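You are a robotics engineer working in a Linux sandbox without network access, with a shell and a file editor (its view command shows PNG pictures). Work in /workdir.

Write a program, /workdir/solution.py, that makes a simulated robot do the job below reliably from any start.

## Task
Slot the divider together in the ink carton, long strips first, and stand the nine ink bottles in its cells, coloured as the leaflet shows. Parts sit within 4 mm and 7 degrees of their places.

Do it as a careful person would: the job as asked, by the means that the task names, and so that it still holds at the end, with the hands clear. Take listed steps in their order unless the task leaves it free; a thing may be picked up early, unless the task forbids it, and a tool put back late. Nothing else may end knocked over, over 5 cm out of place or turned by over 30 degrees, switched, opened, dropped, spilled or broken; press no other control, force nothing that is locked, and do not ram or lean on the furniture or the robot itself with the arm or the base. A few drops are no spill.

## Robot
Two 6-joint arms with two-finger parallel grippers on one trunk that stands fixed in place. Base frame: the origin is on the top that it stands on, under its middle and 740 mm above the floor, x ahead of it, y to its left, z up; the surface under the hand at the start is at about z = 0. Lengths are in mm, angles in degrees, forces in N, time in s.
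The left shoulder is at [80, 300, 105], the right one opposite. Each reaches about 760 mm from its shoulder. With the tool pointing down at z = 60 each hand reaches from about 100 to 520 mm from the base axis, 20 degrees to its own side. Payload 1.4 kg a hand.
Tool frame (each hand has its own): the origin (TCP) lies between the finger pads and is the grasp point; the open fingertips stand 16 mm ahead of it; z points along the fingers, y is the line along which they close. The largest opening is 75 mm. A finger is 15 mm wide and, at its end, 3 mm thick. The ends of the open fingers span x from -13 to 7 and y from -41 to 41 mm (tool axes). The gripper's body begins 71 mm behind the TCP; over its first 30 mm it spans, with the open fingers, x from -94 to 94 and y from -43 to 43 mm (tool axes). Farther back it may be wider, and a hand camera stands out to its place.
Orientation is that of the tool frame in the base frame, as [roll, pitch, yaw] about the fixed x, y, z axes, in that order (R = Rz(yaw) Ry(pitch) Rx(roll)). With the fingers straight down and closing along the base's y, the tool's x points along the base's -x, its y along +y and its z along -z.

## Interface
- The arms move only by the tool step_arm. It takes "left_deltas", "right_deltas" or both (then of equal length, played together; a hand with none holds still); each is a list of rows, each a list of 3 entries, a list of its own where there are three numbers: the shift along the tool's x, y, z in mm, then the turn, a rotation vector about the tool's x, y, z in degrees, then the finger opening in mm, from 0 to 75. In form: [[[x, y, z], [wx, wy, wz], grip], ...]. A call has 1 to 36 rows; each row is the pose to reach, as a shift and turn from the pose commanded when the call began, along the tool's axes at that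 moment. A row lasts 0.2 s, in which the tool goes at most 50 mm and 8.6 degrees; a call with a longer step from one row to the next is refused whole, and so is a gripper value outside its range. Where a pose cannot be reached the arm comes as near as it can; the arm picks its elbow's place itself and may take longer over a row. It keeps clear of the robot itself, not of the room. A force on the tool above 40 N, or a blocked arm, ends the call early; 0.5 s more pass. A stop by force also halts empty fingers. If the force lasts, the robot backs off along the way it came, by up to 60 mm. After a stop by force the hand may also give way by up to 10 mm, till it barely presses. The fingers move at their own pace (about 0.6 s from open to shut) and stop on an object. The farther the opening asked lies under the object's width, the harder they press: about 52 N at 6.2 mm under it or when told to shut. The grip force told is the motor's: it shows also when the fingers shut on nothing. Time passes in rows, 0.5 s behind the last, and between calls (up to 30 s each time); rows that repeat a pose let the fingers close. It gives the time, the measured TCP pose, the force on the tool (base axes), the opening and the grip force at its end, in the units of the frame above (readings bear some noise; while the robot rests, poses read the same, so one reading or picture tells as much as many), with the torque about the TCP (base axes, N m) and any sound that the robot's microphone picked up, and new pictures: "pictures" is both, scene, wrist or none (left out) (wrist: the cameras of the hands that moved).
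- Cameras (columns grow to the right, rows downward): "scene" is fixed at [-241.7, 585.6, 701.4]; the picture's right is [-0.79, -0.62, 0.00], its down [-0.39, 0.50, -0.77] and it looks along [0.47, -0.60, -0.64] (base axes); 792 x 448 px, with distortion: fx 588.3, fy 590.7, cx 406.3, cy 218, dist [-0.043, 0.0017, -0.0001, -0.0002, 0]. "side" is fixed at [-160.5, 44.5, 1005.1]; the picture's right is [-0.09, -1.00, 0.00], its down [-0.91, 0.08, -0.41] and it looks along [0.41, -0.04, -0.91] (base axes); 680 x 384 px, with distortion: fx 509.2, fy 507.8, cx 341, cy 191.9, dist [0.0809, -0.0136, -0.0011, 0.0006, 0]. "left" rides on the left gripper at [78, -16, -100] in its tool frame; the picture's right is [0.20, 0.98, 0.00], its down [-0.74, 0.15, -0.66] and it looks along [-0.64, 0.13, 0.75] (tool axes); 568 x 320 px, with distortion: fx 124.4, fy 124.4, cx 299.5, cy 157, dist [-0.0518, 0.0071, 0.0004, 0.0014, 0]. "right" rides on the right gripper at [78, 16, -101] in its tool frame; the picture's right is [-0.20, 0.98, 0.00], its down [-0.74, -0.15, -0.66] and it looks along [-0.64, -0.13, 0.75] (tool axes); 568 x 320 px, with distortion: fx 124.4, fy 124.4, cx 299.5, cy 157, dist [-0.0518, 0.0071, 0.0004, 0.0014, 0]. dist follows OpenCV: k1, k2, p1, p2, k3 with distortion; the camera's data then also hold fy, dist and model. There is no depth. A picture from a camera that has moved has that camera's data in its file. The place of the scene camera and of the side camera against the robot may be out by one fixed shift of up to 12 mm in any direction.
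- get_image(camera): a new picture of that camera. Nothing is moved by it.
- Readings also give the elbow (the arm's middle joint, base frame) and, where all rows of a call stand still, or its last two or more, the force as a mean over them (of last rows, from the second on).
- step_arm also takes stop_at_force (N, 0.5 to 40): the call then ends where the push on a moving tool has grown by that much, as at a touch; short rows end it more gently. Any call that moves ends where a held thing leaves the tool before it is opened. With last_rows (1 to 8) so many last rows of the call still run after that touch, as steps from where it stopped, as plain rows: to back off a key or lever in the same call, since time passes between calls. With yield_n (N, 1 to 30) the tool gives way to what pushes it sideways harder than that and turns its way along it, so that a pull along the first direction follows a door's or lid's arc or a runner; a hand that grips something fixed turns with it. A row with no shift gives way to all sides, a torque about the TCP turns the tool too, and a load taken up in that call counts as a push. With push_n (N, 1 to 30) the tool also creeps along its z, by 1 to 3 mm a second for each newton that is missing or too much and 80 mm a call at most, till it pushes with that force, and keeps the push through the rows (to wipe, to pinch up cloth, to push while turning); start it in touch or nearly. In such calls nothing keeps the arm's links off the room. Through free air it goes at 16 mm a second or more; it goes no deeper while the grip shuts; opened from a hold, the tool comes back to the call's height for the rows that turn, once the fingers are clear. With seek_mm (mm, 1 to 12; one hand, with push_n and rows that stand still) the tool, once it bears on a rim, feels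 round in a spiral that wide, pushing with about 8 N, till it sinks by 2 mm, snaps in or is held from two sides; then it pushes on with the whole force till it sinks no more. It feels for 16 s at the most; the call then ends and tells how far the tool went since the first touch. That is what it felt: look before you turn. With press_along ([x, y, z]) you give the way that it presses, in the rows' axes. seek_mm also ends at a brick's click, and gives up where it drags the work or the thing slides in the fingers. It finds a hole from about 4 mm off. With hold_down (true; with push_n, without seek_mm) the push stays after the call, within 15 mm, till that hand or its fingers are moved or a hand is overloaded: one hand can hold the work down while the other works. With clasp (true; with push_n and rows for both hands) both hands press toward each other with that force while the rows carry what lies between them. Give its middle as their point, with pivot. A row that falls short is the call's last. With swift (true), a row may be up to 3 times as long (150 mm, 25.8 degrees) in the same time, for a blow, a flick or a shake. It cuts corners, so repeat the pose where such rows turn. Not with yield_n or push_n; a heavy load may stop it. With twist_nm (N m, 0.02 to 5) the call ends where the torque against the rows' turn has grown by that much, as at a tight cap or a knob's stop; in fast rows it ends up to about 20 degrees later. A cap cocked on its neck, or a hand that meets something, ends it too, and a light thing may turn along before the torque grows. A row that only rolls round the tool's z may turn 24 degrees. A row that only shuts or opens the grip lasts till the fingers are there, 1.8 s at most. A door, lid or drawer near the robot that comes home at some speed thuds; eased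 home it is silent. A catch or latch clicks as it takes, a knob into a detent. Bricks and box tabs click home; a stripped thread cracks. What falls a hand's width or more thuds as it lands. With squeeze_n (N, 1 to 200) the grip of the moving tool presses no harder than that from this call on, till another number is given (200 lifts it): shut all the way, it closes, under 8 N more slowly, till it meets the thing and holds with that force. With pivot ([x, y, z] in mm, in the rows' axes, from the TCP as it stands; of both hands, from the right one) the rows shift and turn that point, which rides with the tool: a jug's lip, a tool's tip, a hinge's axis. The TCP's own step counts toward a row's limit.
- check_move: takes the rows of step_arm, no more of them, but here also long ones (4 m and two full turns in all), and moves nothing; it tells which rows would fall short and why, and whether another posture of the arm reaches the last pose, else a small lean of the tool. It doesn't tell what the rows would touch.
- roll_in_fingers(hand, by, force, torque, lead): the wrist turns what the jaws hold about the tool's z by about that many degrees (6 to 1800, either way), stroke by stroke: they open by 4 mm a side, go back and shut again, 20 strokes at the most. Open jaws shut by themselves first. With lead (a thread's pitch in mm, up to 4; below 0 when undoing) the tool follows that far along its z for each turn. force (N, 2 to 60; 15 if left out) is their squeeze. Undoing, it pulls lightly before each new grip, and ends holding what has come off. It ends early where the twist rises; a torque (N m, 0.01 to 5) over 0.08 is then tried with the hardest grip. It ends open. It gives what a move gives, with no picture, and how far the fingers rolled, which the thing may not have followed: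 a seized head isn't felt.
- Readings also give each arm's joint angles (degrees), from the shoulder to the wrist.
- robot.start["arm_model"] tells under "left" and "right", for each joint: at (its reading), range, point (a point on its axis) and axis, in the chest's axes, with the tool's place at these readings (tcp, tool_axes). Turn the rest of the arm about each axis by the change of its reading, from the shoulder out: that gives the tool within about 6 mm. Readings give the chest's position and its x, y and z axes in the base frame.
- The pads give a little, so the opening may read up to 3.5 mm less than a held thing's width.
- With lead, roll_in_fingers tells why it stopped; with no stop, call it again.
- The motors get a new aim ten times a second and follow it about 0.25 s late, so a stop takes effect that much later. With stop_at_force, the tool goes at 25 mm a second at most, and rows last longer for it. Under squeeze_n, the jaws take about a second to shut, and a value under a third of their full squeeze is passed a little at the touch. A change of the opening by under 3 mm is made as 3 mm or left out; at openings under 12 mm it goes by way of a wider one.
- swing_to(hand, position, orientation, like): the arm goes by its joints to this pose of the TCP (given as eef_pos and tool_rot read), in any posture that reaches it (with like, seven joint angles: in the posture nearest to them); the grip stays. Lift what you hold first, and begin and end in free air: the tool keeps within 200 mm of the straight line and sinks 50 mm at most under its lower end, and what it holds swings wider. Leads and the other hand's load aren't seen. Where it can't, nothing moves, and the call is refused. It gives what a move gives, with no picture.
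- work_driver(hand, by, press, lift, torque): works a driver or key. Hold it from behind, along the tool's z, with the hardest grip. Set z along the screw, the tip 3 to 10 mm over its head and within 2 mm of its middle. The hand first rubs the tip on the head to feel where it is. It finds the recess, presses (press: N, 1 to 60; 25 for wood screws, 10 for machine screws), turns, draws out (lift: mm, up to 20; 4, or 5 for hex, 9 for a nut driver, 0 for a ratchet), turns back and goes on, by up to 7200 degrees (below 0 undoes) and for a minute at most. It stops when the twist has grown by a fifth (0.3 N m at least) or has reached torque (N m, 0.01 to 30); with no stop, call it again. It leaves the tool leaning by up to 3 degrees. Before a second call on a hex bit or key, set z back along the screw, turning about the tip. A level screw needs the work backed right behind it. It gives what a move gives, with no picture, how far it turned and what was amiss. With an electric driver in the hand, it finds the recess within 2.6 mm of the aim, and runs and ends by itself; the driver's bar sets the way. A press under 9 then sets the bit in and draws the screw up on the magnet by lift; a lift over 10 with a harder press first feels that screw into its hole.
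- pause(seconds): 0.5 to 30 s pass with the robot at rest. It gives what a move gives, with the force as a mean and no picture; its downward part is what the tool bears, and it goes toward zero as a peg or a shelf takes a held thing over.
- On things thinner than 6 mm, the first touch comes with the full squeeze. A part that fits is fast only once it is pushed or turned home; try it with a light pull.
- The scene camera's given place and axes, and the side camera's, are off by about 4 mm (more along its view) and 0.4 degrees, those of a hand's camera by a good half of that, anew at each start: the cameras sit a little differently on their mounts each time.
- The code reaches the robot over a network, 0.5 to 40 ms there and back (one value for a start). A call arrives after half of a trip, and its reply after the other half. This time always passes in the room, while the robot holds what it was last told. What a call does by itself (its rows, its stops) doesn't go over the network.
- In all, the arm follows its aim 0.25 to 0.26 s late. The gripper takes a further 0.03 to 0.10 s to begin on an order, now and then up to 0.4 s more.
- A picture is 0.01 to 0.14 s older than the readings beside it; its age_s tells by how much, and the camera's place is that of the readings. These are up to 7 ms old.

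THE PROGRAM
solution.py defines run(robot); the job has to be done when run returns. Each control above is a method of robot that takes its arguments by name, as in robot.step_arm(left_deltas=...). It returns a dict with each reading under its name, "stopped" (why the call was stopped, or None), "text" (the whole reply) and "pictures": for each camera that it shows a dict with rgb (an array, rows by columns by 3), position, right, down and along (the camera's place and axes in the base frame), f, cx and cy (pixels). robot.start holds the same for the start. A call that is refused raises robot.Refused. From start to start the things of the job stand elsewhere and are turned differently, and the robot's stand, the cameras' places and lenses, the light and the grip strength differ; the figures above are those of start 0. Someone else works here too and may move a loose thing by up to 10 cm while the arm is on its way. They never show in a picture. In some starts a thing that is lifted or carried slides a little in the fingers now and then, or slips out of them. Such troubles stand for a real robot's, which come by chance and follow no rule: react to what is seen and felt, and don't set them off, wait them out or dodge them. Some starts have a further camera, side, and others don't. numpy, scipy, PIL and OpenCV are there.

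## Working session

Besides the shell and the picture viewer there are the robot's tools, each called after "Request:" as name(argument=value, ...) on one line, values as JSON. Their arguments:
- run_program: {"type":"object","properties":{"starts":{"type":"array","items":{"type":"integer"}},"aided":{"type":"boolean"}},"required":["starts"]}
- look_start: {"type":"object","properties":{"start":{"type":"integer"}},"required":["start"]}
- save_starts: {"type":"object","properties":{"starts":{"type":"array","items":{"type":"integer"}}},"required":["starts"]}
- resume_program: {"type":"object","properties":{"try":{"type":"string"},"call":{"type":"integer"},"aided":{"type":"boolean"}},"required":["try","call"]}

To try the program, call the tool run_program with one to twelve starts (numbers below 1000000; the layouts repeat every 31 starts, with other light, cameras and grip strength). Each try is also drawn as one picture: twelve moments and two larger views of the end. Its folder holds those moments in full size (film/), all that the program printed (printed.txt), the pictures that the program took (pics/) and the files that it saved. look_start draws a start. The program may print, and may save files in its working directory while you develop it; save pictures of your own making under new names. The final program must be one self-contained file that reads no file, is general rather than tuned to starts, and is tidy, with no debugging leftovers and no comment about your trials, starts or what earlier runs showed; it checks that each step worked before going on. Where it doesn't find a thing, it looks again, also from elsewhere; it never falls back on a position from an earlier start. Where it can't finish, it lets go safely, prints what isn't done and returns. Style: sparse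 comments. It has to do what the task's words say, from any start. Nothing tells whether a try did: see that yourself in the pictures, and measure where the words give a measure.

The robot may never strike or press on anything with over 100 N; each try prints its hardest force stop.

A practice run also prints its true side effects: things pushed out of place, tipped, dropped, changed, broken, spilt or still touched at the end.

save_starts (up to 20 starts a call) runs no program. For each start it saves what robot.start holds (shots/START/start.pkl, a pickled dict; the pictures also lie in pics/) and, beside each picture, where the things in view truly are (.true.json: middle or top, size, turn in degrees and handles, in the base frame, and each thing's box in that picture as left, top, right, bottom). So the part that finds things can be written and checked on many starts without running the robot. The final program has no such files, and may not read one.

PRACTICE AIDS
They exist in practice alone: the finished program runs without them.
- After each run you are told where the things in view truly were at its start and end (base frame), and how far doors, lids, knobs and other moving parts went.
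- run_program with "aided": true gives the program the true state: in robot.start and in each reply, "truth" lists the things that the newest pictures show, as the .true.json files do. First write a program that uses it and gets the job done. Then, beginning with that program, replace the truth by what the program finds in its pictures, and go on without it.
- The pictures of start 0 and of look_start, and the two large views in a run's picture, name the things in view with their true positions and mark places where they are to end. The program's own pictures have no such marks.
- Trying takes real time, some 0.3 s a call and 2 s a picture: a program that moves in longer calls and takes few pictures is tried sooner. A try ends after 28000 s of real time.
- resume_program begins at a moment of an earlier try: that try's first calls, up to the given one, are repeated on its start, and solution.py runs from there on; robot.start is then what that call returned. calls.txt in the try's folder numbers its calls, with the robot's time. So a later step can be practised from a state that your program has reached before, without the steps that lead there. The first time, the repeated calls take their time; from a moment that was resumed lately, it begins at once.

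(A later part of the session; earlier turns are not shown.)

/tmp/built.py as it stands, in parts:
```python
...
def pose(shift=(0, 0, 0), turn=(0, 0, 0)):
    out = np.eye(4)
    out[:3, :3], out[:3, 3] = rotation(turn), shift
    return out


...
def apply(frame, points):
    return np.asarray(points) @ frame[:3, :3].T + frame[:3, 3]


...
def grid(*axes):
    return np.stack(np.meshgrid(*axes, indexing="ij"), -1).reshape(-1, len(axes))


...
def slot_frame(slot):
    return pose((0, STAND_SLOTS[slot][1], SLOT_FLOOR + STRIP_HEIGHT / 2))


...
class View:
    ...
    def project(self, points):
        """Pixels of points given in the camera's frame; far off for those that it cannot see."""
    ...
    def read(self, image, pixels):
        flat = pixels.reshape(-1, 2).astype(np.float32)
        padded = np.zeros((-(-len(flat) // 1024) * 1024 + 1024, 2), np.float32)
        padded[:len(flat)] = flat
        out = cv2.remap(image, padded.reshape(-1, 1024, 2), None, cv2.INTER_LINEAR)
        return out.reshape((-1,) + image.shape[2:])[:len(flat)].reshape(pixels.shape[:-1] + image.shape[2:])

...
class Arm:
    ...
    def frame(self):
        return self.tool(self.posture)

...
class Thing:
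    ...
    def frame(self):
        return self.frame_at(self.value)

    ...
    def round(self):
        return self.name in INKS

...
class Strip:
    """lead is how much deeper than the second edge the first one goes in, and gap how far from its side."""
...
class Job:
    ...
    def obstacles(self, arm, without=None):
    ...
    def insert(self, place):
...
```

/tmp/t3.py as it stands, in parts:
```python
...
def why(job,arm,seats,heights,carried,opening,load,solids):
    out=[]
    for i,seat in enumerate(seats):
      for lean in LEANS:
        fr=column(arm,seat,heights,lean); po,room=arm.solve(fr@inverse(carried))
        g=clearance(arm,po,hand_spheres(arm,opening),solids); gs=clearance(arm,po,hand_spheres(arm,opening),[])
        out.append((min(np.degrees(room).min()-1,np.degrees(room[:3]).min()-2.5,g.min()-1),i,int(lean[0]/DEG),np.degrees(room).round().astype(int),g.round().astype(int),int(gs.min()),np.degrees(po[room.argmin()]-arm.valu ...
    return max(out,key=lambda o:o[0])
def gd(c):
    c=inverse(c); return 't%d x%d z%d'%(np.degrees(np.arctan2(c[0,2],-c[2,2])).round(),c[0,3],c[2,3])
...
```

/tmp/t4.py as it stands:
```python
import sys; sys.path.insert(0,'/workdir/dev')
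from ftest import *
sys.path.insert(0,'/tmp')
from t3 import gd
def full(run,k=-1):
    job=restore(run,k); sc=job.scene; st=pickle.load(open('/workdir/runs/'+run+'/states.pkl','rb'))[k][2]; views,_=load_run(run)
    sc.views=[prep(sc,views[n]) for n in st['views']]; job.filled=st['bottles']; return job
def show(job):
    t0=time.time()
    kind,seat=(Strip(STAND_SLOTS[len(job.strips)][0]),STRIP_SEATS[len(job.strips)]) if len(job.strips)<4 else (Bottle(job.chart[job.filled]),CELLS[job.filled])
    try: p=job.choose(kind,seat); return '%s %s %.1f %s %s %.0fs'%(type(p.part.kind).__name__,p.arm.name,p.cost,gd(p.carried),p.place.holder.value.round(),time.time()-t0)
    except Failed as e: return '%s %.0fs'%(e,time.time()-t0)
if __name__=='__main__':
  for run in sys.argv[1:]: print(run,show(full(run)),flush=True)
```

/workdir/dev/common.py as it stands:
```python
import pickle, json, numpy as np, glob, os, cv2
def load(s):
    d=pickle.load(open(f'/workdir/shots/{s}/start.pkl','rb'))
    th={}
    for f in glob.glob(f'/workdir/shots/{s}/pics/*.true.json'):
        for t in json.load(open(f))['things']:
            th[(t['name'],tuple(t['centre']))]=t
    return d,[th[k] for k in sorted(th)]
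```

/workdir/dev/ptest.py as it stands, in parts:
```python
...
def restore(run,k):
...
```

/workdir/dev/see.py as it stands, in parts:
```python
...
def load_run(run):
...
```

```bash
cd /workdir; D=$(ls -d runs/030*233*); sed -n 159,260p $D/trace.txt | cut -c1-190; cd dev; python see.py 030_start233 3 1.0 0,0,568,320 45 46 47 58 59 60 61r 62 63
```

```text
 283 PLAN short  call 119 right cost 11.1 tilt 48 x 50 pick 180 place -90 way [-0. -1.  0.] angle 7 Thing [387.2 -15.4  -1.2]
 287       go#121 rows 25 err -1.9 1.0 -2.5 | 0.3 -0.0 0.5 -0.3 0.4 0.5 F -12.0 -5.7 -4.3
 288   pic 47 stand out 2.6 sup 0.90 n 72 surp 2 at 388.0 -15.0 -66.9 | rel -0.9 64.0 114.4 -1.1 7.4 -179.5
 289       go#123 rows 7 err 2.0 -1.6 12.8 | -0.3 -0.8 -1.3 1.1 -0.0 0.0 F 7.6 4.8 1.8
 290   pic 48 stand out 1.9 sup 0.84 n 85 surp 3 at 387.5 -15.1 -66.5 | rel 1.8 68.3 66.0 0.1 -1.4 179.4
 290       go#125 rows 2 err -0.4 0.0 0.0 | 0.0 -0.2 0.3 -0.2 -0.1 -0.2 F 5.8 2.2 2.5
 290     steer 0.3 -0.2 0.6 -0.1 -0.4 -0.7 -0.0
 291       go#126 rows 5 err -0.6 0.1 -1.0 | -0.1 0.3 -0.1 0.2 -0.5 -0.1 F -0.5 -1.0 3.1
 296 NOTE the stand is no longer there
 297       go#128 rows 6 err 0.1 0.1 -3.2 | -0.0 0.8 -0.8 0.6 0.0 0.0 F -10.7 -5.3 -2.5
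 298       go#129 rows 7 err 0.9 2.3 -6.9 | 0.1 0.9 0.1 -0.6 -0.3 -0.0 F 3.3 2.3 -1.1
 302       go#131 rows 26 err -0.4 2.0 2.0 | 0.3 -0.2 -0.4 0.5 -0.1 0.2 F 3.0 -0.8 3.1
 302       go#132 rows 2 err -0.2 -0.9 -0.4 | -0.1 0.1 0.0 0.1 -0.3 0.5 F -0.4 0.6 -3.1
 302       go#133 rows 1 err -1.6 -0.4 -0.4 | -0.3 0.2 -0.1 0.5 -0.0 -0.1 F 2.1 1.2 2.9
 306       go#138 rows 11 err 0.6 0.5 0.9 | 0.1 -0.4 0.1 -0.2 0.4 -0.1 F -0.9 1.4 -3.2
 307       go#140 rows 10 err 0.6 -1.2 0.4 | -0.4 0.4 -0.3 0.1 -0.4 -0.0 F 1.5 0.0 1.1
 310       go#142 rows 18 err -3.5 1.6 -2.3 | 0.1 0.1 0.4 0.3 1.0 -0.5 F 3.2 -0.9 1.5
 311       go#143 rows 11 err -0.2 -1.7 0.6 | -0.4 -0.6 0.3 -0.2 -0.3 -1.5 F 2.4 -0.9 3.7
 313       go#145 rows 10 err 0.3 -3.3 -0.4 | -0.6 0.4 -0.3 1.0 -0.3 -0.4 F 0.9 -3.5 -4.9
 315       go#147 rows 18 err -0.8 0.2 0.8 | 0.6 -0.4 0.1 0.0 1.1 1.4 F 1.9 0.6 2.4
 343 SURVEY [ 381.35 -227.38   81.81] [386.95 -13.3  -66.52] [ 580.48 -335.36] [('bgrgygrgb', 1.4)] r2(513,-195)0.89 g2(216,-244)0.92 g2(450,-364)0.87 g2(385,-451)0.89 b2(241,-178)0.92 y2(41
 345 PLAN short  call 147 right cost 11.7 tilt 48 x 50 pick 180 place -90 way [-0. -1.  0.] angle 7 Thing [386.9 -13.3  -1.2]
 355       go#149 rows 26 err -1.0 0.7 -1.7 | 0.1 -0.2 0.6 -0.5 0.0 0.3 F -9.8 -4.8 -3.5
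 356   pic 58 stand out 5.6 sup 0.94 n 75 surp 2 at 387.3 -13.1 -66.1 | rel 1.7 66.5 112.4 1.3 -7.5 179.6
 357       go#151 rows 6 err 1.4 0.3 6.6 | -0.1 -0.6 -0.3 0.1 -0.0 -0.5 F 10.2 3.8 2.2
 358   pic 59 stand out 0.9 sup 0.85 n 86 surp 1 at 386.6 -13.5 -66.4 | rel -0.5 69.0 61.6 0.3 1.8 -179.5
 358       go#153 rows 2 err 0.8 0.5 -0.5 | 0.0 -0.0 0.2 -0.4 0.0 -0.2 F 5.2 2.1 1.7
 358     steer 0.3 0.3 -1.0 -0.5 -0.4 0.2 0.1
 359       go#154 rows 5 err 2.2 -1.1 6.6 | -0.3 -0.2 -1.0 0.8 -0.2 -0.1 F 0.8 1.8 2.7
 359   pic 60 stand out 1.4 sup 0.68 n 56 surp 3 at 387.1 -14.4 -65.9 | rel 1.3 67.3 39.7 0.4 -0.5 179.3
 360       go#156 rows 2 err 2.1 1.0 2.5 | 0.0 -0.1 -0.4 -0.1 0.1 -0.6 F 2.3 2.2 3.0
 361       go#157 rows 1 err 1.5 1.0 2.1 | -0.0 -0.0 -0.3 -0.1 -0.1 -0.2 F 3.4 1.3 1.4
 361       go#158 rows 1 err -2.0 -1.2 -2.0 | 0.0 -0.1 0.6 -0.1 -0.0 0.3 F 3.7 1.8 1.7
 362       go#159 rows 1 err 2.8 1.9 3.5 | 0.0 0.2 -1.0 0.1 -0.0 0.0 F -6.7 -2.6 -1.5
 362       go#160 rows 1 err -0.2 -0.1 0.6 | 0.0 -0.2 0.2 -0.1 0.0 0.0 F 3.2 1.7 2.5
 362     steer 0.4 -0.4 0.2 0.4 -0.3 -0.7 -0.3
 365     grip (0.0,) 3.6
 366   pic 61 held 1.00 0.0 0.0 0.0 0.0 -0.0 -0.0 w 3.6 
 368       go#164 rows 5 err -0.4 -0.3 -3.5 | -0.0 0.5 -0.1 0.2 -0.0 0.0 F -6.4 -2.4 -4.0
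 369       go#165 rows 7 err 1.3 2.2 -8.5 | 0.1 0.6 0.9 -1.2 -0.2 -0.4 F 7.1 2.6 0.1
 375       go#167 rows 28 err -0.4 -0.6 -3.5 | -0.2 0.6 -0.3 0.6 -0.6 -0.5 F -0.1 0.7 3.7
 376   pic 62 held 0.80 -6.0 0.0 -6.3 -0.0 -1.9 -0.0 w 3.3 SLID
 377   pic 62 carton out 2.0 sup 1.00 n 43 surp 0 at 381.5 -227.4 81.8 | rel 26.2 7.7 106.5 -0.7 -0.6 -89.3 | true-est -0.9 -7.3 7.5 tilt 2
 380       go#169 rows 6 err -0.7 -1.6 -0.7 | -0.2 -0.2 0.4 -0.1 0.0 0.5 F -6.5 -1.1 -3.3
 381   pic 63 held 0.90 0.0 0.0 0.0 -0.0 -0.0 0.0 w 3.3 
 381   pic 63 carton out 0.6 sup 0.65 n 48 surp 0 at 381.7 -227.6 81.8 | rel 25.7 1.2 83.7 5.7 5.1 -90.6 | true-est -0.9 -9.0 5.3 tilt 10
 381     steer 0.6 -0.7 -0.8 -0.2 0.4 0.0 -0.7
 384       go#171 rows 7 err 3.0 1.2 5.2 | 0.0 -0.2 -0.5 -0.2 -0.1 -0.1 F -0.3 -0.6 4.7
 385       go#172 rows 2 err 2.7 0.8 5.3 | 0.0 -0.6 0.0 -0.7 0.0 -0.1 F -1.3 -1.5 3.5
 386       go#173 rows 1 err 3.2 1.1 4.2 | 0.0 0.0 -0.6 -0.1 0.0 -0.0 F 3.0 0.8 5.2
 386     steer 3.3 2.5 1.4 4.0 0.3 -0.8 0.3
 388   pic 64 held 0.93 -0.1 0.0 0.0 -0.0 0.4 0.0 w 3.3 
 389   pic 64 carton out 0.0 sup 0.30 n 42 surp 1 at 381.7 -227.6 81.8 | rel 27.9 -2.3 74.6 5.3 4.8 -89.6 | true-est -0.9 -7.1 5.4 tilt 9
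 389     depths 3.8 -11.2
 389 NOTE first edge caught
 391       go#175 rows 5 err -0.6 0.0 0.7 | 0.1 -0.3 0.3 -0.2 0.2 -0.1 F -0.5 -1.7 -4.1
 394   pic 65 held 0.93 0.3 0.0 0.5 -0.0 1.5 0.0 w 3.3 
 394   pic 65 carton out 0.9 sup 1.00 n 48 surp 0 at 382.0 -227.1 82.1 | rel 25.6 2.1 84.8 6.3 6.4 -90.0 | true-est -0.4 -6.8 5.2 tilt 9
 395       go#177 rows 1 err 0.1 0.1 2.3 | 0.0 0.1 -0.7 0.8 0.0 0.1 F 7.2 1.0 2.5
 396       go#178 rows 1 err -0.5 -0.0 -1.2 | 0.0 -0.1 0.4 -0.4 0.0 0.0 F -0.9 -0.3 3.5
 396     steer 0.6 -0.2 -0.5 -0.5 0.4 0.5 -0.2
 397       go#179 rows 7 err 3.9 -0.3 3.0 | -0.0 -0.0 -0.1 -0.9 0.4 -0.3 F 0.8 -1.0 5.5
 398       go#180 rows 1 err 4.0 -0.1 2.4 | 0.0 0.0 0.1 -1.2 0.5 -0.4 F 0.8 0.0 2.6
 399       go#181 rows 1 err 3.8 -0.1 2.4 | 0.0 0.0 0.0 -1.1 0.4 -0.2 F 0.8 -0.5 1.4
 399     steer 1.9 3.8 0.5 2.0 0.1 -1.1 -0.2
 401   pic 66 held 0.93 0.8 0.0 -2.4 -0.0 7.5 -0.0 w 3.3 SLID
 401   pic 66 carton out 8.1 sup 0.79 n 45 surp 0 at 389.2 -224.6 79.3 | rel 23.4 4.7 69.6 10.1 10.5 -87.0 | true-est 2.0 -10.4 8.4 tilt 6
 401     depths 16.3 -14.6
 403       go#183 rows 5 err -1.6 0.2 -0.9 | 0.1 -0.2 0.4 -0.1 0.0 0.2 F 6.1 1.6 2.3
 404       go#184 rows 1 err 1.3 0.0 1.0 | 0.0 0.0 0.0 -0.4 0.1 -0.1 F 4.0 2.2 1.8
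 404     steer 0.9 0.5 0.2 1.3 0.3 -0.6 0.2
 407       go#185 rows 13 err 0.8 0.2 3.2 | 0.2 -0.4 0.0 -0.3 0.3 -0.3 F 5.5 1.5 1.0
 408   pic 67 held 0.79 -3.6 0.0 -7.5 0.0 -0.8 0.0 w 3.3 SLID
 409   pic 67 carton out 0.0 sup 0.31 n 49 surp 1 at 389.2 -224.6 79.3 | rel 26.8 -3.3 52.4 2.6 2.7 -89.9 | true-est -1.1 -8.0 15.6 tilt 3
 409     depths 22.5 14.6
 411       go#187 rows 5 err -0.9 -0.4 -0.2 | -0.1 -0.3 0.4 -0.2 -0.1 -0.1 F 5.7 1.8 0.7
 413   pic 68 held 0.94 2.3 0.0 3.4 -0.0 4.5 -0.0 w 3.3 SLID
 413   pic 68 carton out 2.3 sup 0.91 n 49 surp 2 at 390.8 -224.3 79.9 | rel 25.1 0.2 53.0 3.6 3.5 -90.4 | true-est -0.4 -6.6 14.0 tilt 6
 414       go#189 rows 2 err -3.4 -0.3 -2.1 | 0.1 -0.4 0.6 0.3 -0.2 -0.0 F 5.5 1.6 -0.1
 415       go#190 rows 1 err 0.6 0.1 -0.3 | 0.0 0.2 0.0 -0.3 0.1 -0.2 F -0.7 -0.9 2.3
 415     steer 0.4 0.2 -0.0 -0.7 0.1 -0.5 -0.1
 417       go#191 rows 9 err 10.0 3.7 20.8 | 0.1 -0.9 -0.4 -3.8 0.5 -0.1 F -1.2 -0.8 8.4
 418   pic 69 held 0.87 -1.4 0.0 -7.4 0.0 -2.6 0.0 w 3.6 SLID
 419   pic 69 carton out 0.0 sup 0.38 n 57 surp 0 at 390.8 -224.3 79.9 | rel 35.3 -13.2 32.3 -3.6 -7.4 -90.2 | true-est -8.6 7.7 21.7 tilt 15
 422       go#193 rows 7 err 9.6 3.2 17.4 | -0.0 -0.7 -0.2 -3.5 0.2 0.1 F -5.9 -1.6 1.1
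 424   pic 70 held 0.96 -1.1 0.0 3.4 0.0 1.1 -0.0 w 3.6 SLID
 425   pic 70 carton out 0.0 sup 0.47 n 59 surp 2 at 390.8 -224.3 79.9 | rel 34.2 -12.0 40.0 -0.2 -4.0 -90.2 | true-est -7.4 6.4 18.0 tilt 12
 425     settled 12.0 7.7 15.0
 425 NOTE the short strip does not go down
 429       go#196 rows 6 err -2.6 -1.1 -1.5 | -0.0 -0.4 0.5 0.2 0.0 0.1 F 0.1 -0.4 -5.7
 430       go#197 rows 6 err -1.2 -0.1 -0.9 | -0.1 -0.4 0.6 -0.3 -0.4 0.1 F -0.2 0.9 -4.7
 430 NOTE there is no way on for the short strip
 432 NOTE there is no way on for the short strip
 433 NOTE there is no way on for the short strip
 434 NOTE there is no way on for the short strip
 441       go#202 rows 21 err -1.9 -1.1 -2.1 | 0.0 -0.3 0.5 -0.7 1.0 0.6 F 0.1 7.6 -2.6
 442   pic 71 held 0.91 3.0 0.0 4.5 -0.0 0.8 -0.0 w 3.3 SLID
 445       go#204 rows 8 err -0.3 0.4 0.1 | -0.1 0.1 -0.2 0.7 -0.2 -0.9 F 0.1 -0.4 3.5
 446       go#205 rows 2 err 0.1 -0.4 0.1 | -0.0 0.2 -0.3 0.2 -0.0 -0.0 F 1.1 0.1 3.1
 446       go#206 rows 2 err -0.0 0.2 -0.3 | -0.0 0.1 -0.0 0.1 -0.0 -0.1 F -0.4 -0.4 2.7
 447       go#207 rows 1 err -0.1 0.3 -0.5 | -0.0 0.0 0.1 -0.0 -0.0 -0.1 F -0.3 0.3 2.6
 448       go#208 rows 1 err -0.0 0.2 -0.6 | -0.0 0.1 0.0 -0.0 -0.0 -0.1 F 0.1 0.0 2.9
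```

View /workdir/runs/030_start233/film.png

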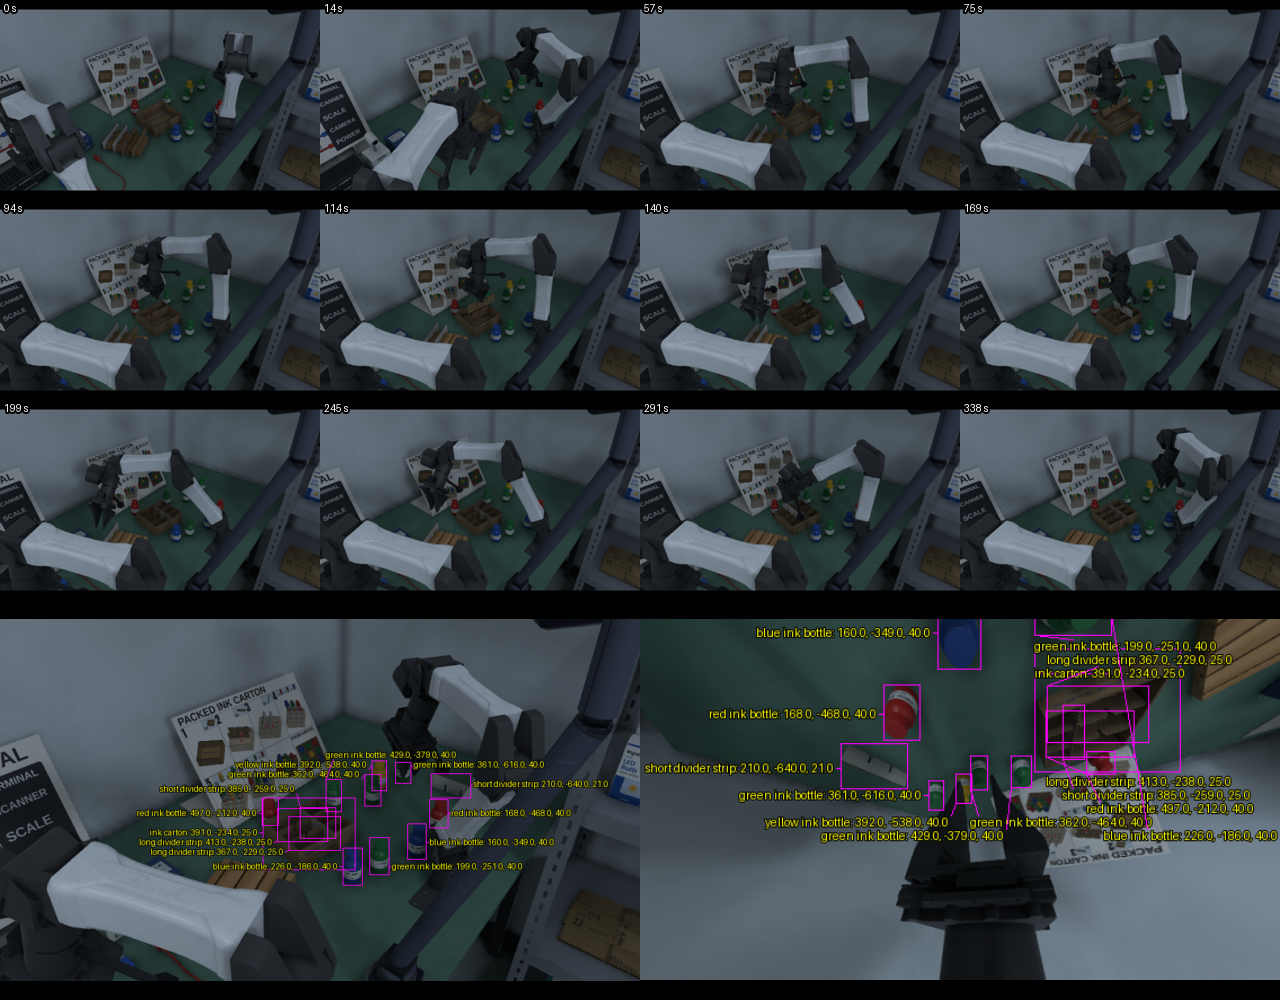

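```bash
cd /workdir/dev; python see.py 030_start233 2 1.3 60,0,540,260 60 61h 62h 62 64h 66h
```

```text
(no output)
```

View /tmp/m.png

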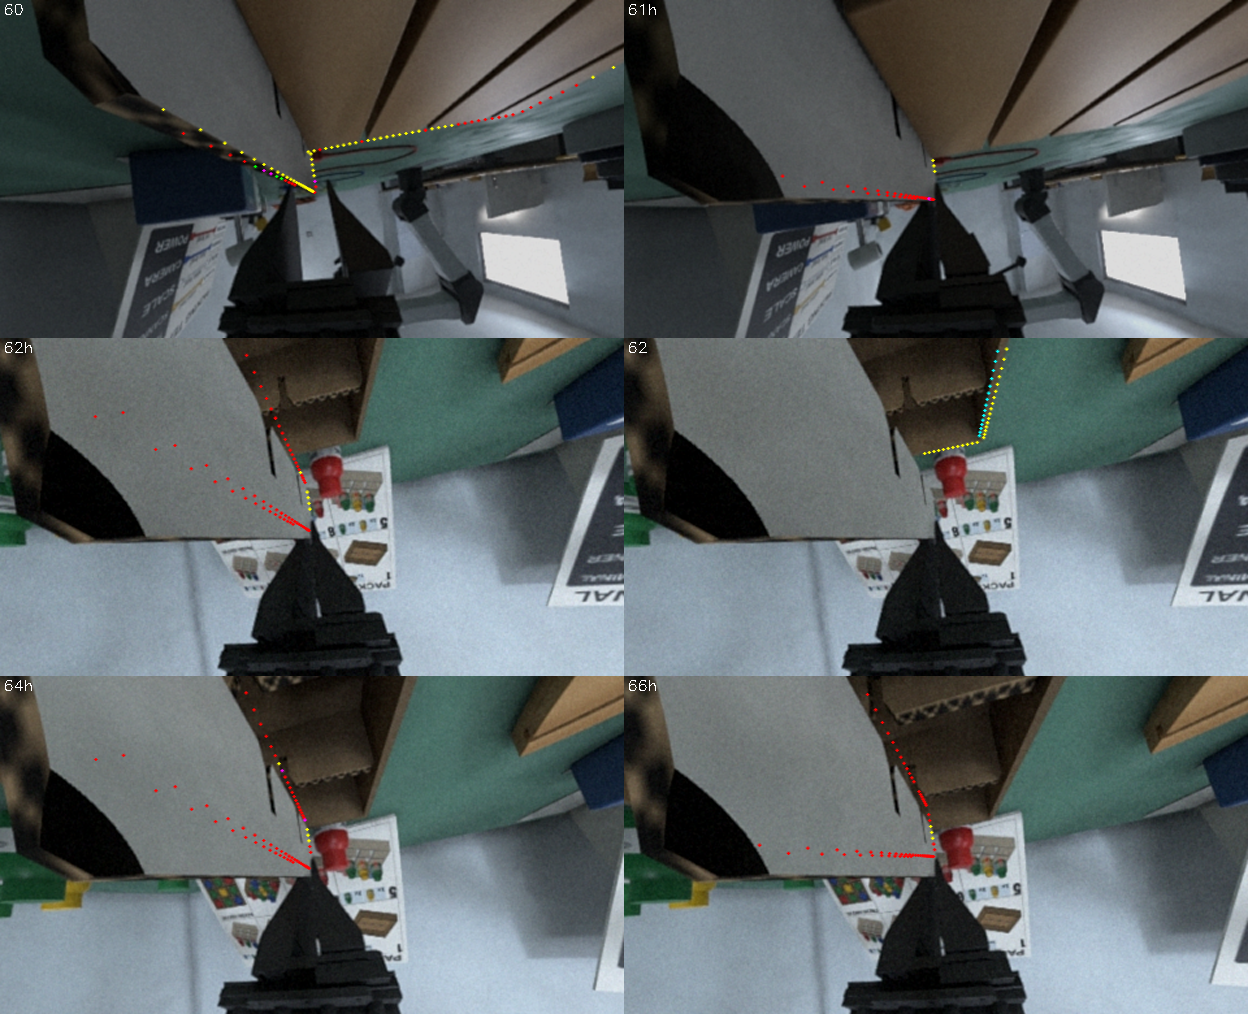

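```bash
cd /workdir/runs; for d in 02[4-9]_* 030_*; do s=${d##*start}; grep -H "PLAN \(short\|long\)" $d/trace.txt 2>/dev/null | awk -v s=$s -v d=$d '{for(i=1;i<=NF;i++){if($i=="cost")c=$(i+1); if($i=="tilt")t=$(i+1); if($i=="x")x=$(i+1); if($i=="call")a=$(i+2)}; if(c>4||t>=35||x>15||x<-20) print d, "L" s%31, $3=="PLAN"?$4:$3, a, c, t, x}'; done; cat /tmp/t8.py; cat /tmp/t6.py
```

```text
026_start224 L7 long right 1.7 0 20
029_start224 L7 long right 1.7 0 20
030_start231 L14 short left 4.2 20 -2
030_start233 L16 short right 11.1 48 50
030_start233 L16 short right 11.7 48 50
030_start235 L18 long right 1.3 10 21
import sys; sys.path.insert(0,'/tmp')
from t4 import *
for a in sys.argv[1:]:
    run,k=a.split(':'); print(a,show(full(run,int(k))),flush=True)
import sys; sys.path.insert(0,'/tmp')
from t3 import *
for run in sys.argv[1:]:
  job=restore(run,-1); sc=job.scene
  for h in [b for b in sc.bottles if not b.round]:
   print(run,h.value.round(1),sc.carton.value.round(1))
   for arm in sc.arms[1:]:
    for kind in (BottleByCap(h.name),BottleByBody(h.name)):
      R=[(why(job,arm,[h.frame@pose(turn=t*EZ) for t in kind.turns],kind.pick_heights,carried,kind.wide,kind.load,job.obstacles(arm,h)),gd(carried)) for c,carried in kind.grasps]
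      for r in sorted(R,key=lambda r:-r[0][0])[:2]: print('  ',type(kind).__name__,r[1],*r[0])
```

```bash
cd /workdir/dev; cat /tmp/t3.py /tmp/t4.py /tmp/t5.py; ls ../runs | grep "start\(16\|47\|202\|233\)$"; for r in $(ls ../runs | grep "start\(16\|47\|202\)$"); do echo $r; grep "PLAN short" ../runs/$r/trace.txt | cut -c1-160; done
```

```text
import sys; sys.path.insert(0,'/workdir/dev')
from ptest import *
def why(job,arm,seats,heights,carried,opening,load,solids):
    out=[]
    for i,seat in enumerate(seats):
      for lean in LEANS:
        fr=column(arm,seat,heights,lean); po,room=arm.solve(fr@inverse(carried))
        g=clearance(arm,po,hand_spheres(arm,opening),solids); gs=clearance(arm,po,hand_spheres(arm,opening),[])
        out.append((min(np.degrees(room).min()-1,np.degrees(room[:3]).min()-2.5,g.min()-1),i,int(lean[0]/DEG),np.degrees(room).round().astype(int),g.round().astype(int),int(gs.min()),np.degrees(po[room.argmin()]-arm.value).round().astype(int)))
    return max(out,key=lambda o:o[0])
def gd(c):
    c=inverse(c); return 't%d x%d z%d'%(np.degrees(np.arctan2(c[0,2],-c[2,2])).round(),c[0,3],c[2,3])
if __name__=='__main__':
  job=restore('020_start47',-1); sc=job.scene; kind=Strip('short'); arm=sc.arms[1]; print(np.degrees(arm.value),np.degrees(arm.limits).T)
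  R=[]
  for c,carried in kind.grasps:
    so=job.obstacles(arm,sc.stand)
    a=why(job,arm,[sc.stand.frame@slot_frame(3)@pose(turn=t*EZ) for t in kind.turns],kind.pick_heights,carried,kind.wide,kind.load,so)
    b=why(job,arm,[sc.carton.frame@STRIP_SEATS[3]@pose(turn=t*EZ) for t in kind.turns],kind.place_heights,carried,kind.ajar,kind.load,so)
    R.append((min(a[0],b[0]),gd(carried),a,b))
  for r in sorted(R,key=lambda r:-r[0])[:3]: print(r[1],*r[2],'\n      ',*r[3])
  job=restore('020_start35',-1); sc=job.scene; h=[b for b in sc.bottles if not b.round][0]; arm=sc.arms[1]
  for kind in (BottleByCap('yellow'),BottleByBody('yellow')):
    R=[(why(job,arm,[h.frame@pose(turn=t*EZ) for t in kind.turns],kind.pick_heights,carried,kind.wide,kind.load,job.obstacles(arm,h)),gd(carried)) for c,carried in kind.grasps]
    for r in sorted(R,key=lambda r:-r[0][0])[:3]: print(r[1],*r[0])
import sys; sys.path.insert(0,'/workdir/dev')
from ftest import *
sys.path.insert(0,'/tmp')
from t3 import gd
def full(run,k=-1):
    job=restore(run,k); sc=job.scene; st=pickle.load(open('/workdir/runs/'+run+'/states.pkl','rb'))[k][2]; views,_=load_run(run)
    sc.views=[prep(sc,views[n]) for n in st['views']]; job.filled=st['bottles']; return job
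def show(job):
    t0=time.time()
    kind,seat=(Strip(STAND_SLOTS[len(job.strips)][0]),STRIP_SEATS[len(job.strips)]) if len(job.strips)<4 else (Bottle(job.chart[job.filled]),CELLS[job.filled])
    try: p=job.choose(kind,seat); return '%s %s %.1f %s %s %.0fs'%(type(p.part.kind).__name__,p.arm.name,p.cost,gd(p.carried),p.place.holder.value.round(),time.time()-t0)
    except Failed as e: return '%s %.0fs'%(e,time.time()-t0)
if __name__=='__main__':
  for run in sys.argv[1:]: print(run,show(full(run)),flush=True)
from ptest import *
def slope(p):
    t=p.pick.frames@inverse(p.carried); x=(inverse(t[-1]@p.arm.mount)@t[0])[:3,3]; return np.degrees(np.arctan2(x[1],x[2]))
Scene.spots=lambda s,a:[]
for seed in map(int,sys.argv[1:]):
  for s in range(31):
    rng=np.random.default_rng(seed*100+s); job=setup(s); sc=job.scene
    for a in sc.arms: a.value=rng.normal(size=6)*np.radians([1.5,2,2,2.5,2,2])
    sc.leaflet=pose(np.r_[rng.normal(size=2)*8,0])@sc.leaflet
    row=[]
    for (size,_),seat in zip(STAND_SLOTS,STRIP_SEATS):
        try: p=job.choose(Strip(size),seat); row.append((desc(p),slope(p))); job.arm=p.arm
        except Failed: row.append(('NONE/99',0))
        job.slots.pop(0); sc.stand.model=stand_model(job.slots); job.strips.append((size,seat)); sc.carton.model=carton_model(job.strips)
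    for ink,cell in zip(job.chart,CELLS):
        if not job.parts(Bottle(ink)): continue
        try: p=job.choose(Bottle(ink),cell); row.append((desc(p),slope(p))); job.arm=p.arm; sc.things.remove(p.part.holder)
        except Failed: row.append(('NONE/99',0))
        sc.carton.contents+=placed(BOTTLE_BULK,cell)
    bad=['%d:%s(%.0f)'%(i,*r) for i,r in enumerate(row) if float(r[0].split('/')[1])>6 or abs(r[1])>37]
    print(seed,s,*bad,flush=True)
013_start16
020_start47
023_start202
030_start233
013_start16
020_start47
 198 PLAN short call 84 right cost 3.7 tilt 20 x -2 pick 180 place -90 way [-0. -1.  0.] angle 6 Thing [383.1 -12.4  -1.2]
023_start202grep: ../runs/013_start16/trace.txt: No such file or directory
grep: ../runs/023_start202/trace.txt: No such file or directory
```

```bash
cd /workdir/dev; cat ptest.py | head -60; cat > /tmp/u1.py <<'E'
import sys; sys.path.insert(0,'/tmp')
from t3 import *
job=restore('030_start233',3); sc=job.scene; kind=Strip('short')
for arm in sc.arms:
  print(arm.name,np.degrees(arm.value).round(1),np.degrees(arm.limits).T.round())
  R=[]
  for c,carried in kind.grasps:
    so=job.obstacles(arm,sc.stand)
    a=why(job,arm,[sc.stand.frame@slot_frame(3)@pose(turn=t*EZ) for t in kind.turns],kind.pick_heights,carried,kind.wide,kind.load,so)
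    b=why(job,arm,[sc.carton.frame@STRIP_SEATS[3]@pose(turn=t*EZ) for t in kind.turns],kind.place_heights,carried,kind.ajar,kind.load,so)
    R.append((min(a[0],b[0]),gd(carried),a,b))
  for r in sorted(R,key=lambda r:-r[0])[:(3 if arm.name=='left' else 14)]: print(r[1],'%.1f'%r[2][0],*r[2][1:],'|','%.1f'%r[3][0],*r[3][1:5])
E
PYTHONPATH=.:$PYTHONPATH python /tmp/u1.py
```

```text
from lib import *
from common import load
import types,time,sys,pickle
leaf=pickle.load(open('leaf.pkl','rb'))
def setup(s):
    d,t=load(s); job=Job(types.SimpleNamespace(start=d)); sc=job.scene
    c=[x for x in t if x['name']=='ink carton'][0]; sc.carton=Thing('carton',carton_model(),(*c['centre'][:2],c['yaw']*DEG))
    L=[x for x in t if 'long' in x['name']]; Sh=[x for x in t if 'short' in x['name']]
    a=np.mean([x['centre'] for x in L],0); b=np.mean([x['centre'] for x in Sh],0)
    sc.stand=Thing('stand',stand_model(range(4)),(*((a+b)/2)[:2],np.arctan2(*(b-a)[1::-1])-np.pi/2))
    sc.things=[sc.carton,sc.stand]+[Thing(k:=x['name'].split()[0],BOTTLES[k],(*x['centre'][:2],0)) for x in t if 'bottle' in x['name']]
    sc.leaflet=leaf[s%31][0]; job.chart='blue green red green yellow green red green blue'.split()
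    return job
def desc(p): return '%s%2.0f%s/%.1f'%(p.arm.name[0],np.degrees(np.arccos(-p.carried[2,2])),'*' if p.place.entry.angle>14*DEG else '',p.cost)
if __name__=='__main__':
  for s in map(int,sys.argv[1:]):
    job=setup(s); sc=job.scene; t0=time.time(); row=[]
    for (size,_),seat in zip(STAND_SLOTS,STRIP_SEATS):
        try: p=job.choose(Strip(size),seat); row.append(desc(p)); job.arm=p.arm
        except Failed: row.append('NONE')
        job.slots.pop(0); sc.stand.model=stand_model(job.slots); job.strips.append((size,seat)); sc.carton.model=carton_model(job.strips)
    for ink,cell in zip(job.chart,CELLS):
        try: p=job.choose(Bottle(ink),cell); row.append(desc(p)); job.arm=p.arm; sc.things.remove(p.part.holder)
        except Failed: row.append('NONE')
        sc.carton.contents+=placed(BOTTLE_BULK,cell)
    if 'NONE' in row or max(float(r.split('/')[1]) for r in row)>6: print(s,' '.join(row),'%.0fs'%(time.time()-t0),flush=True)
def restore(run,k):
    s=int(run.split('start')[1]); st=pickle.load(open('/workdir/runs/'+run+'/states.pkl','rb'))[k][2]
    job=setup(s%31); sc=job.scene
    for a,(v,m,j,p) in zip(sc.arms,st['arms']): a.value,a.mount,a.joints,a.play=v,m,j,p
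    sc.things=[]
    for name,v,score in st['things']:
        t={'carton':sc.carton,'stand':sc.stand}.get(name) or (standing(name,v[:2]) if len(v)==3 else Fallen(name,v[:2],*v[2:])); t.value=v; t.score=score; sc.things.append(t)
    sc.leaflet=st['leaflet']; job.slots=st['slots']; sc.stand.model=stand_model(job.slots)
    job.strips=[(s,f) for (s,_),f in zip(STAND_SLOTS,STRIP_SEATS)][:st['strips']]; sc.carton.model=carton_model(job.strips)
    for c,ink in zip(CELLS[:st['bottles']],job.chart): sc.carton.contents+=[x._replace(hue=ink) for x in placed(BOTTLE_BULK,c)]
    return job
left [-2.5  0.9 -0.2  2.1  1.5 -2.3] [[-148.  -88.    2.  -88.    2. -118.]
 [ 173.  118.  175.   88.  178.  118.]]
t48 x-22 z19 14.0 0 0 [31 31 31 31 31] [15 37 60 60 60] 60 [ 31  17 105  14  61 -26] | -23.8 1 5 [23 17  0 10 15] [-23 -11  10  21  32]
t48 x-46 z19 14.0 0 0 [29 29 29 29 29] [15 37 60 60 60] 60 [ 28  13 110  14  59 -28] | -26.3 1 5 [22 22 15 20 21] [-25   5  10  20  30]
t-25 x-6 z19 -59.8 0 0 [-57 -57 -57 -57 -57] [-13 -10   1  17  23] 6 [ 44  84  -9  97  97 -20] | -59.8 0 0 [-57 -57 -57 -57 -57] [-5  0 18 22 25]
right [ 1.2 -0.3 -0.2 -3.9 -2.3 -1.9] [[-148.  -88.    2.  -88.    2. -118.]
 [ 173.  118.  175.   88.  178.  118.]]
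t40 x48 z19 0.7 1 5 [16 11  3  4  4] [15 29 28 30 32] 60 [ 35  54  35  85  53 -71] | -0.6 1 0 [41 41 41 41 41] [ 0 13 31 43 45]
t48 x49 z19 7.9 1 5 [15 15 10 11 11] [15 31 30 32 35] 60 [ 32  50  45  78  45 -72] | -0.9 1 0 [33 37 37 37 37] [ 0  9 16 25 40]
t40 x24 z19 -0.7 1 5 [14  9  2  2  3] [15 29 28 30 32] 60 [ 32  53  37  86  53 -75] | -4.3 1 0 [37 39 39 39 39] [-3  1 31 46 52]
t35 x23 z20 -5.2 1 5 [12  6 -3 -2 -2] [15 28 26 28 30] 58 [ 33  56  29  91  58 -74] | -4.8 1 0 [42 42 42 42 42] [-4 13 39 52 52]
t35 x47 z20 -5.9 1 5 [13  6 -3 -2 -2] [15 28 25 27 29] 54 [ 36  59  24  91  59 -71] | 4.4 1 0 [43 43 43 43 42] [ 5 13 39 43 45]
t35 x-48 z20 -10.1 1 5 [ 6  0 -8 -7 -7] [-8 14 25 28 30] 60 [ 25  55  31  96  57 -84] | -0.7 1 0 [30 35 38 38 38] [ 0 14 39 54 54]
t-12 x-5 z20 -10.1 0 5 [ 6  0 -8 -7 -7] [15 27 25 27 29] 58 [29 56 31 96 80 99] | -8.1 1 5 [ 7  1 -6 -6 -6] [ 3 14 33 34 35]
t30 x-24 z20 -10.8 1 5 [ 7  1 -8 -7 -7] [15 27 24 27 29] 57 [ 30  57  27  96  63 -79] | -4.5 1 25 [38 43 41 37 26] [-3 13 39 40 21]
t30 x0 z20 -10.9 1 5 [ 8  2 -8 -7 -7] [15 27 24 26 28] 54 [ 32  59  23  96  63 -76] | -4.5 1 25 [43 44 42 42 30] [-3 17 39 45 31]
t48 x25 z19 4.8 1 5 [15 13  7  8  8] [15 29 29 32 34] 60 [ 30  50  45  81  45 -77] | -11.5 1 25 [29 34 35 28 18] [-10  -5  10   3  -5]
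t-12 x-29 z20 -11.7 0 5 [ 6  0 -9 -8 -8] [15 26 24 26 28] 54 [ 32  59  26  97  80 102] | -4.8 1 5 [10  4 -2 -2 -3] [-1 13 36 37 38]
t30 x-48 z20 -12.1 1 5 [  6  -1 -10  -9  -9] [ 5 27 24 26 29] 58 [ 27  57  27  98  62 -83] | 0.7 1 0 [34 40 40 36 33] [ 2 17 39 54 54]
t40 x-47 z19 -12.4 1 5 [ 7  1 -6 -6 -6] [-11   1  24  28  31] 60 [ 23  54  34  94  52 -86] | -10.2 1 0 [26 31 35 35 35] [-9  8 31 46 55]
t-12 x18 z20 -9.7 0 5 [ 6  0 -7 -7 -6] [15 27 25 28 30] 60 [26 55 33 95 80 97] | -12.5 1 5 [  4  -3 -10 -10 -10] [-10  13  29  31  32]
```

```bash
cd /workdir/dev; cat > /tmp/u2.py <<'E'
from see import *
views,fits=load_run('030_start233')
ims=[]
for n in (59,60):
    v=views[n]; fr=[f for f in fits if f[0]==n and f[1]=='stand'][0][3]
    pts=np.c_[grid(np.arange(-60,60,0.25),np.arange(-40,80,0.25)),np.full(480*480,22.0)]
    im=v.read(v.rgb,v.project(apply(fr,pts))).reshape(480,480,3)
    ims.append(im)
    prof=im[240-60:240+60].mean((0,2)); ys=np.arange(-40,80,0.25)
    for y0 in (-22,22):
        m=abs(ys-y0)<8; p=prof[m]; half=(p.min()+np.median(p[[0,1,2,-1,-2,-3]]))/2; print(n,y0,ys[m][p<half][[0,-1]])
cv2.imwrite('/tmp/m.png',np.clip(np.hstack(ims)*1.6,0,255)[...,::-1])
E
PYTHONPATH=.:$PYTHONPATH python /tmp/u2.py; python - <<'E'
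import sys; sys.path.insert(0,'/workdir/dev')
from common import load
import numpy as np
for s in range(31):
    d,t=load(s)
    S=[x for x in t if 'strip' in x['name']]; c=[x for x in t if x['name']=='ink carton'][0]
    f=lambda p,y:int(np.hypot(p[0]-60,p[1]-y))
    print(s,'carton L%d R%d'%(f(c['centre'],300),f(c['centre'],-300)),' '.join('%s L%d R%d'%(x['name'][0],f(x['centre'],300),f(x['centre'],-300)) for x in S))
E
```

```text
59 -22 [-25.25 -20.  ]
59 22 [19. 24.]
60 -22 [-25.25 -20.  ]
60 22 [19. 24.]
0 carton L289 R425 l L148 R586 l L187 R610 s L229 R636 s L271 R664 s L208 R623
1 carton L380 R375 l L140 R587 l L182 R577 s L225 R569 s L268 R565 s L204 R573
2 carton L627 R316 l L403 R262 l L399 R302 s L401 R342 s L407 R383
3 carton L637 R344 l L375 R345 l L410 R361 s L446 R380 s L485 R403
4 carton L612 R303 l L356 R325 l L387 R338 s L421 R357 s L456 R379
5 carton L664 R365 l L436 R347 l L467 R377 s L501 R407 s L536 R440
6 carton L284 R549 l L228 R709 l L269 R717 s L309 R728 s L350 R741 s L288 R722
7 carton L614 R169 l L418 R252 l L417 R290 s L421 R331 s L430 R371
8 carton L635 R310 l L427 R392 l L467 R410 s L509 R432 s L549 R457
9 carton L318 R402 l L148 R610 l L192 R615 s L235 R624 s L280 R636 s L213 R619
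10 carton L626 R257 l L414 R371 l L447 R398 s L482 R426 s L518 R457
11 carton L307 R400 l L144 R554 l L172 R585 s L206 R619 s L244 R654 s L188 R602
12 carton L612 R311 l L408 R376 l L435 R408 s L466 R442 s L498 R477
13 carton L741 R352 l L347 R352 l L381 R365 s L417 R384 s L453 R406
14 carton L423 R286 l L213 R472 l L244 R490 s L279 R512 s L316 R537
15 carton L339 R382 l L206 R534 l L241 R559 s L279 R586 s L318 R615 s L259 R572
16 carton L615 R311 l L434 R355 l L447 R396 s L464 R438 s L485 R480
17 carton L601 R283 l L366 R346 l L403 R357 s L440 R374 s L479 R394
18 carton L486 R206 l L284 R397 l L308 R420 s L336 R446 s L366 R476
19 carton L616 R309 l L411 R381 l L434 R416 s L461 R454 s L490 R492
20 carton L190 R490 l L151 R716 l L163 R697 s L185 R680 s L214 R666 s L173 R688
21 carton L639 R342 l L354 R378 l L395 R378 s L438 R383 s L482 R393
22 carton L294 R526 l L170 R682 l L208 R685 s L248 R690 s L289 R698 s L228 R687
23 carton L374 R307 l L195 R586 l L237 R576 s L280 R570 s L323 R568 s L258 R573
24 carton L569 R248 l L351 R361 l L389 R370 s L428 R383 s L468 R401
25 carton L640 R364 l L319 R356 l L360 R350 s L401 R349 s L444 R353
26 carton L699 R336 l L467 R217 l L485 R247 s L506 R281 s L530 R318
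27 carton L592 R229 l L365 R339 l L384 R370 s L407 R401 s L434 R437
28 carton L773 R364 l L483 R256 l L495 R296 s L511 R337 s L529 R378
29 carton L313 R399 l L200 R588 l L244 R590 s L288 R596 s L331 R604 s L266 R593
30 carton L361 R349 l L217 R551 l L247 R585 s L281 R618 s L319 R655 s L264 R602[ WARN:0@1.337] global loadsave.cpp:1063 imwrite_ Unsupported depth image for selected encoder is fallbacked to CV_8U.
```

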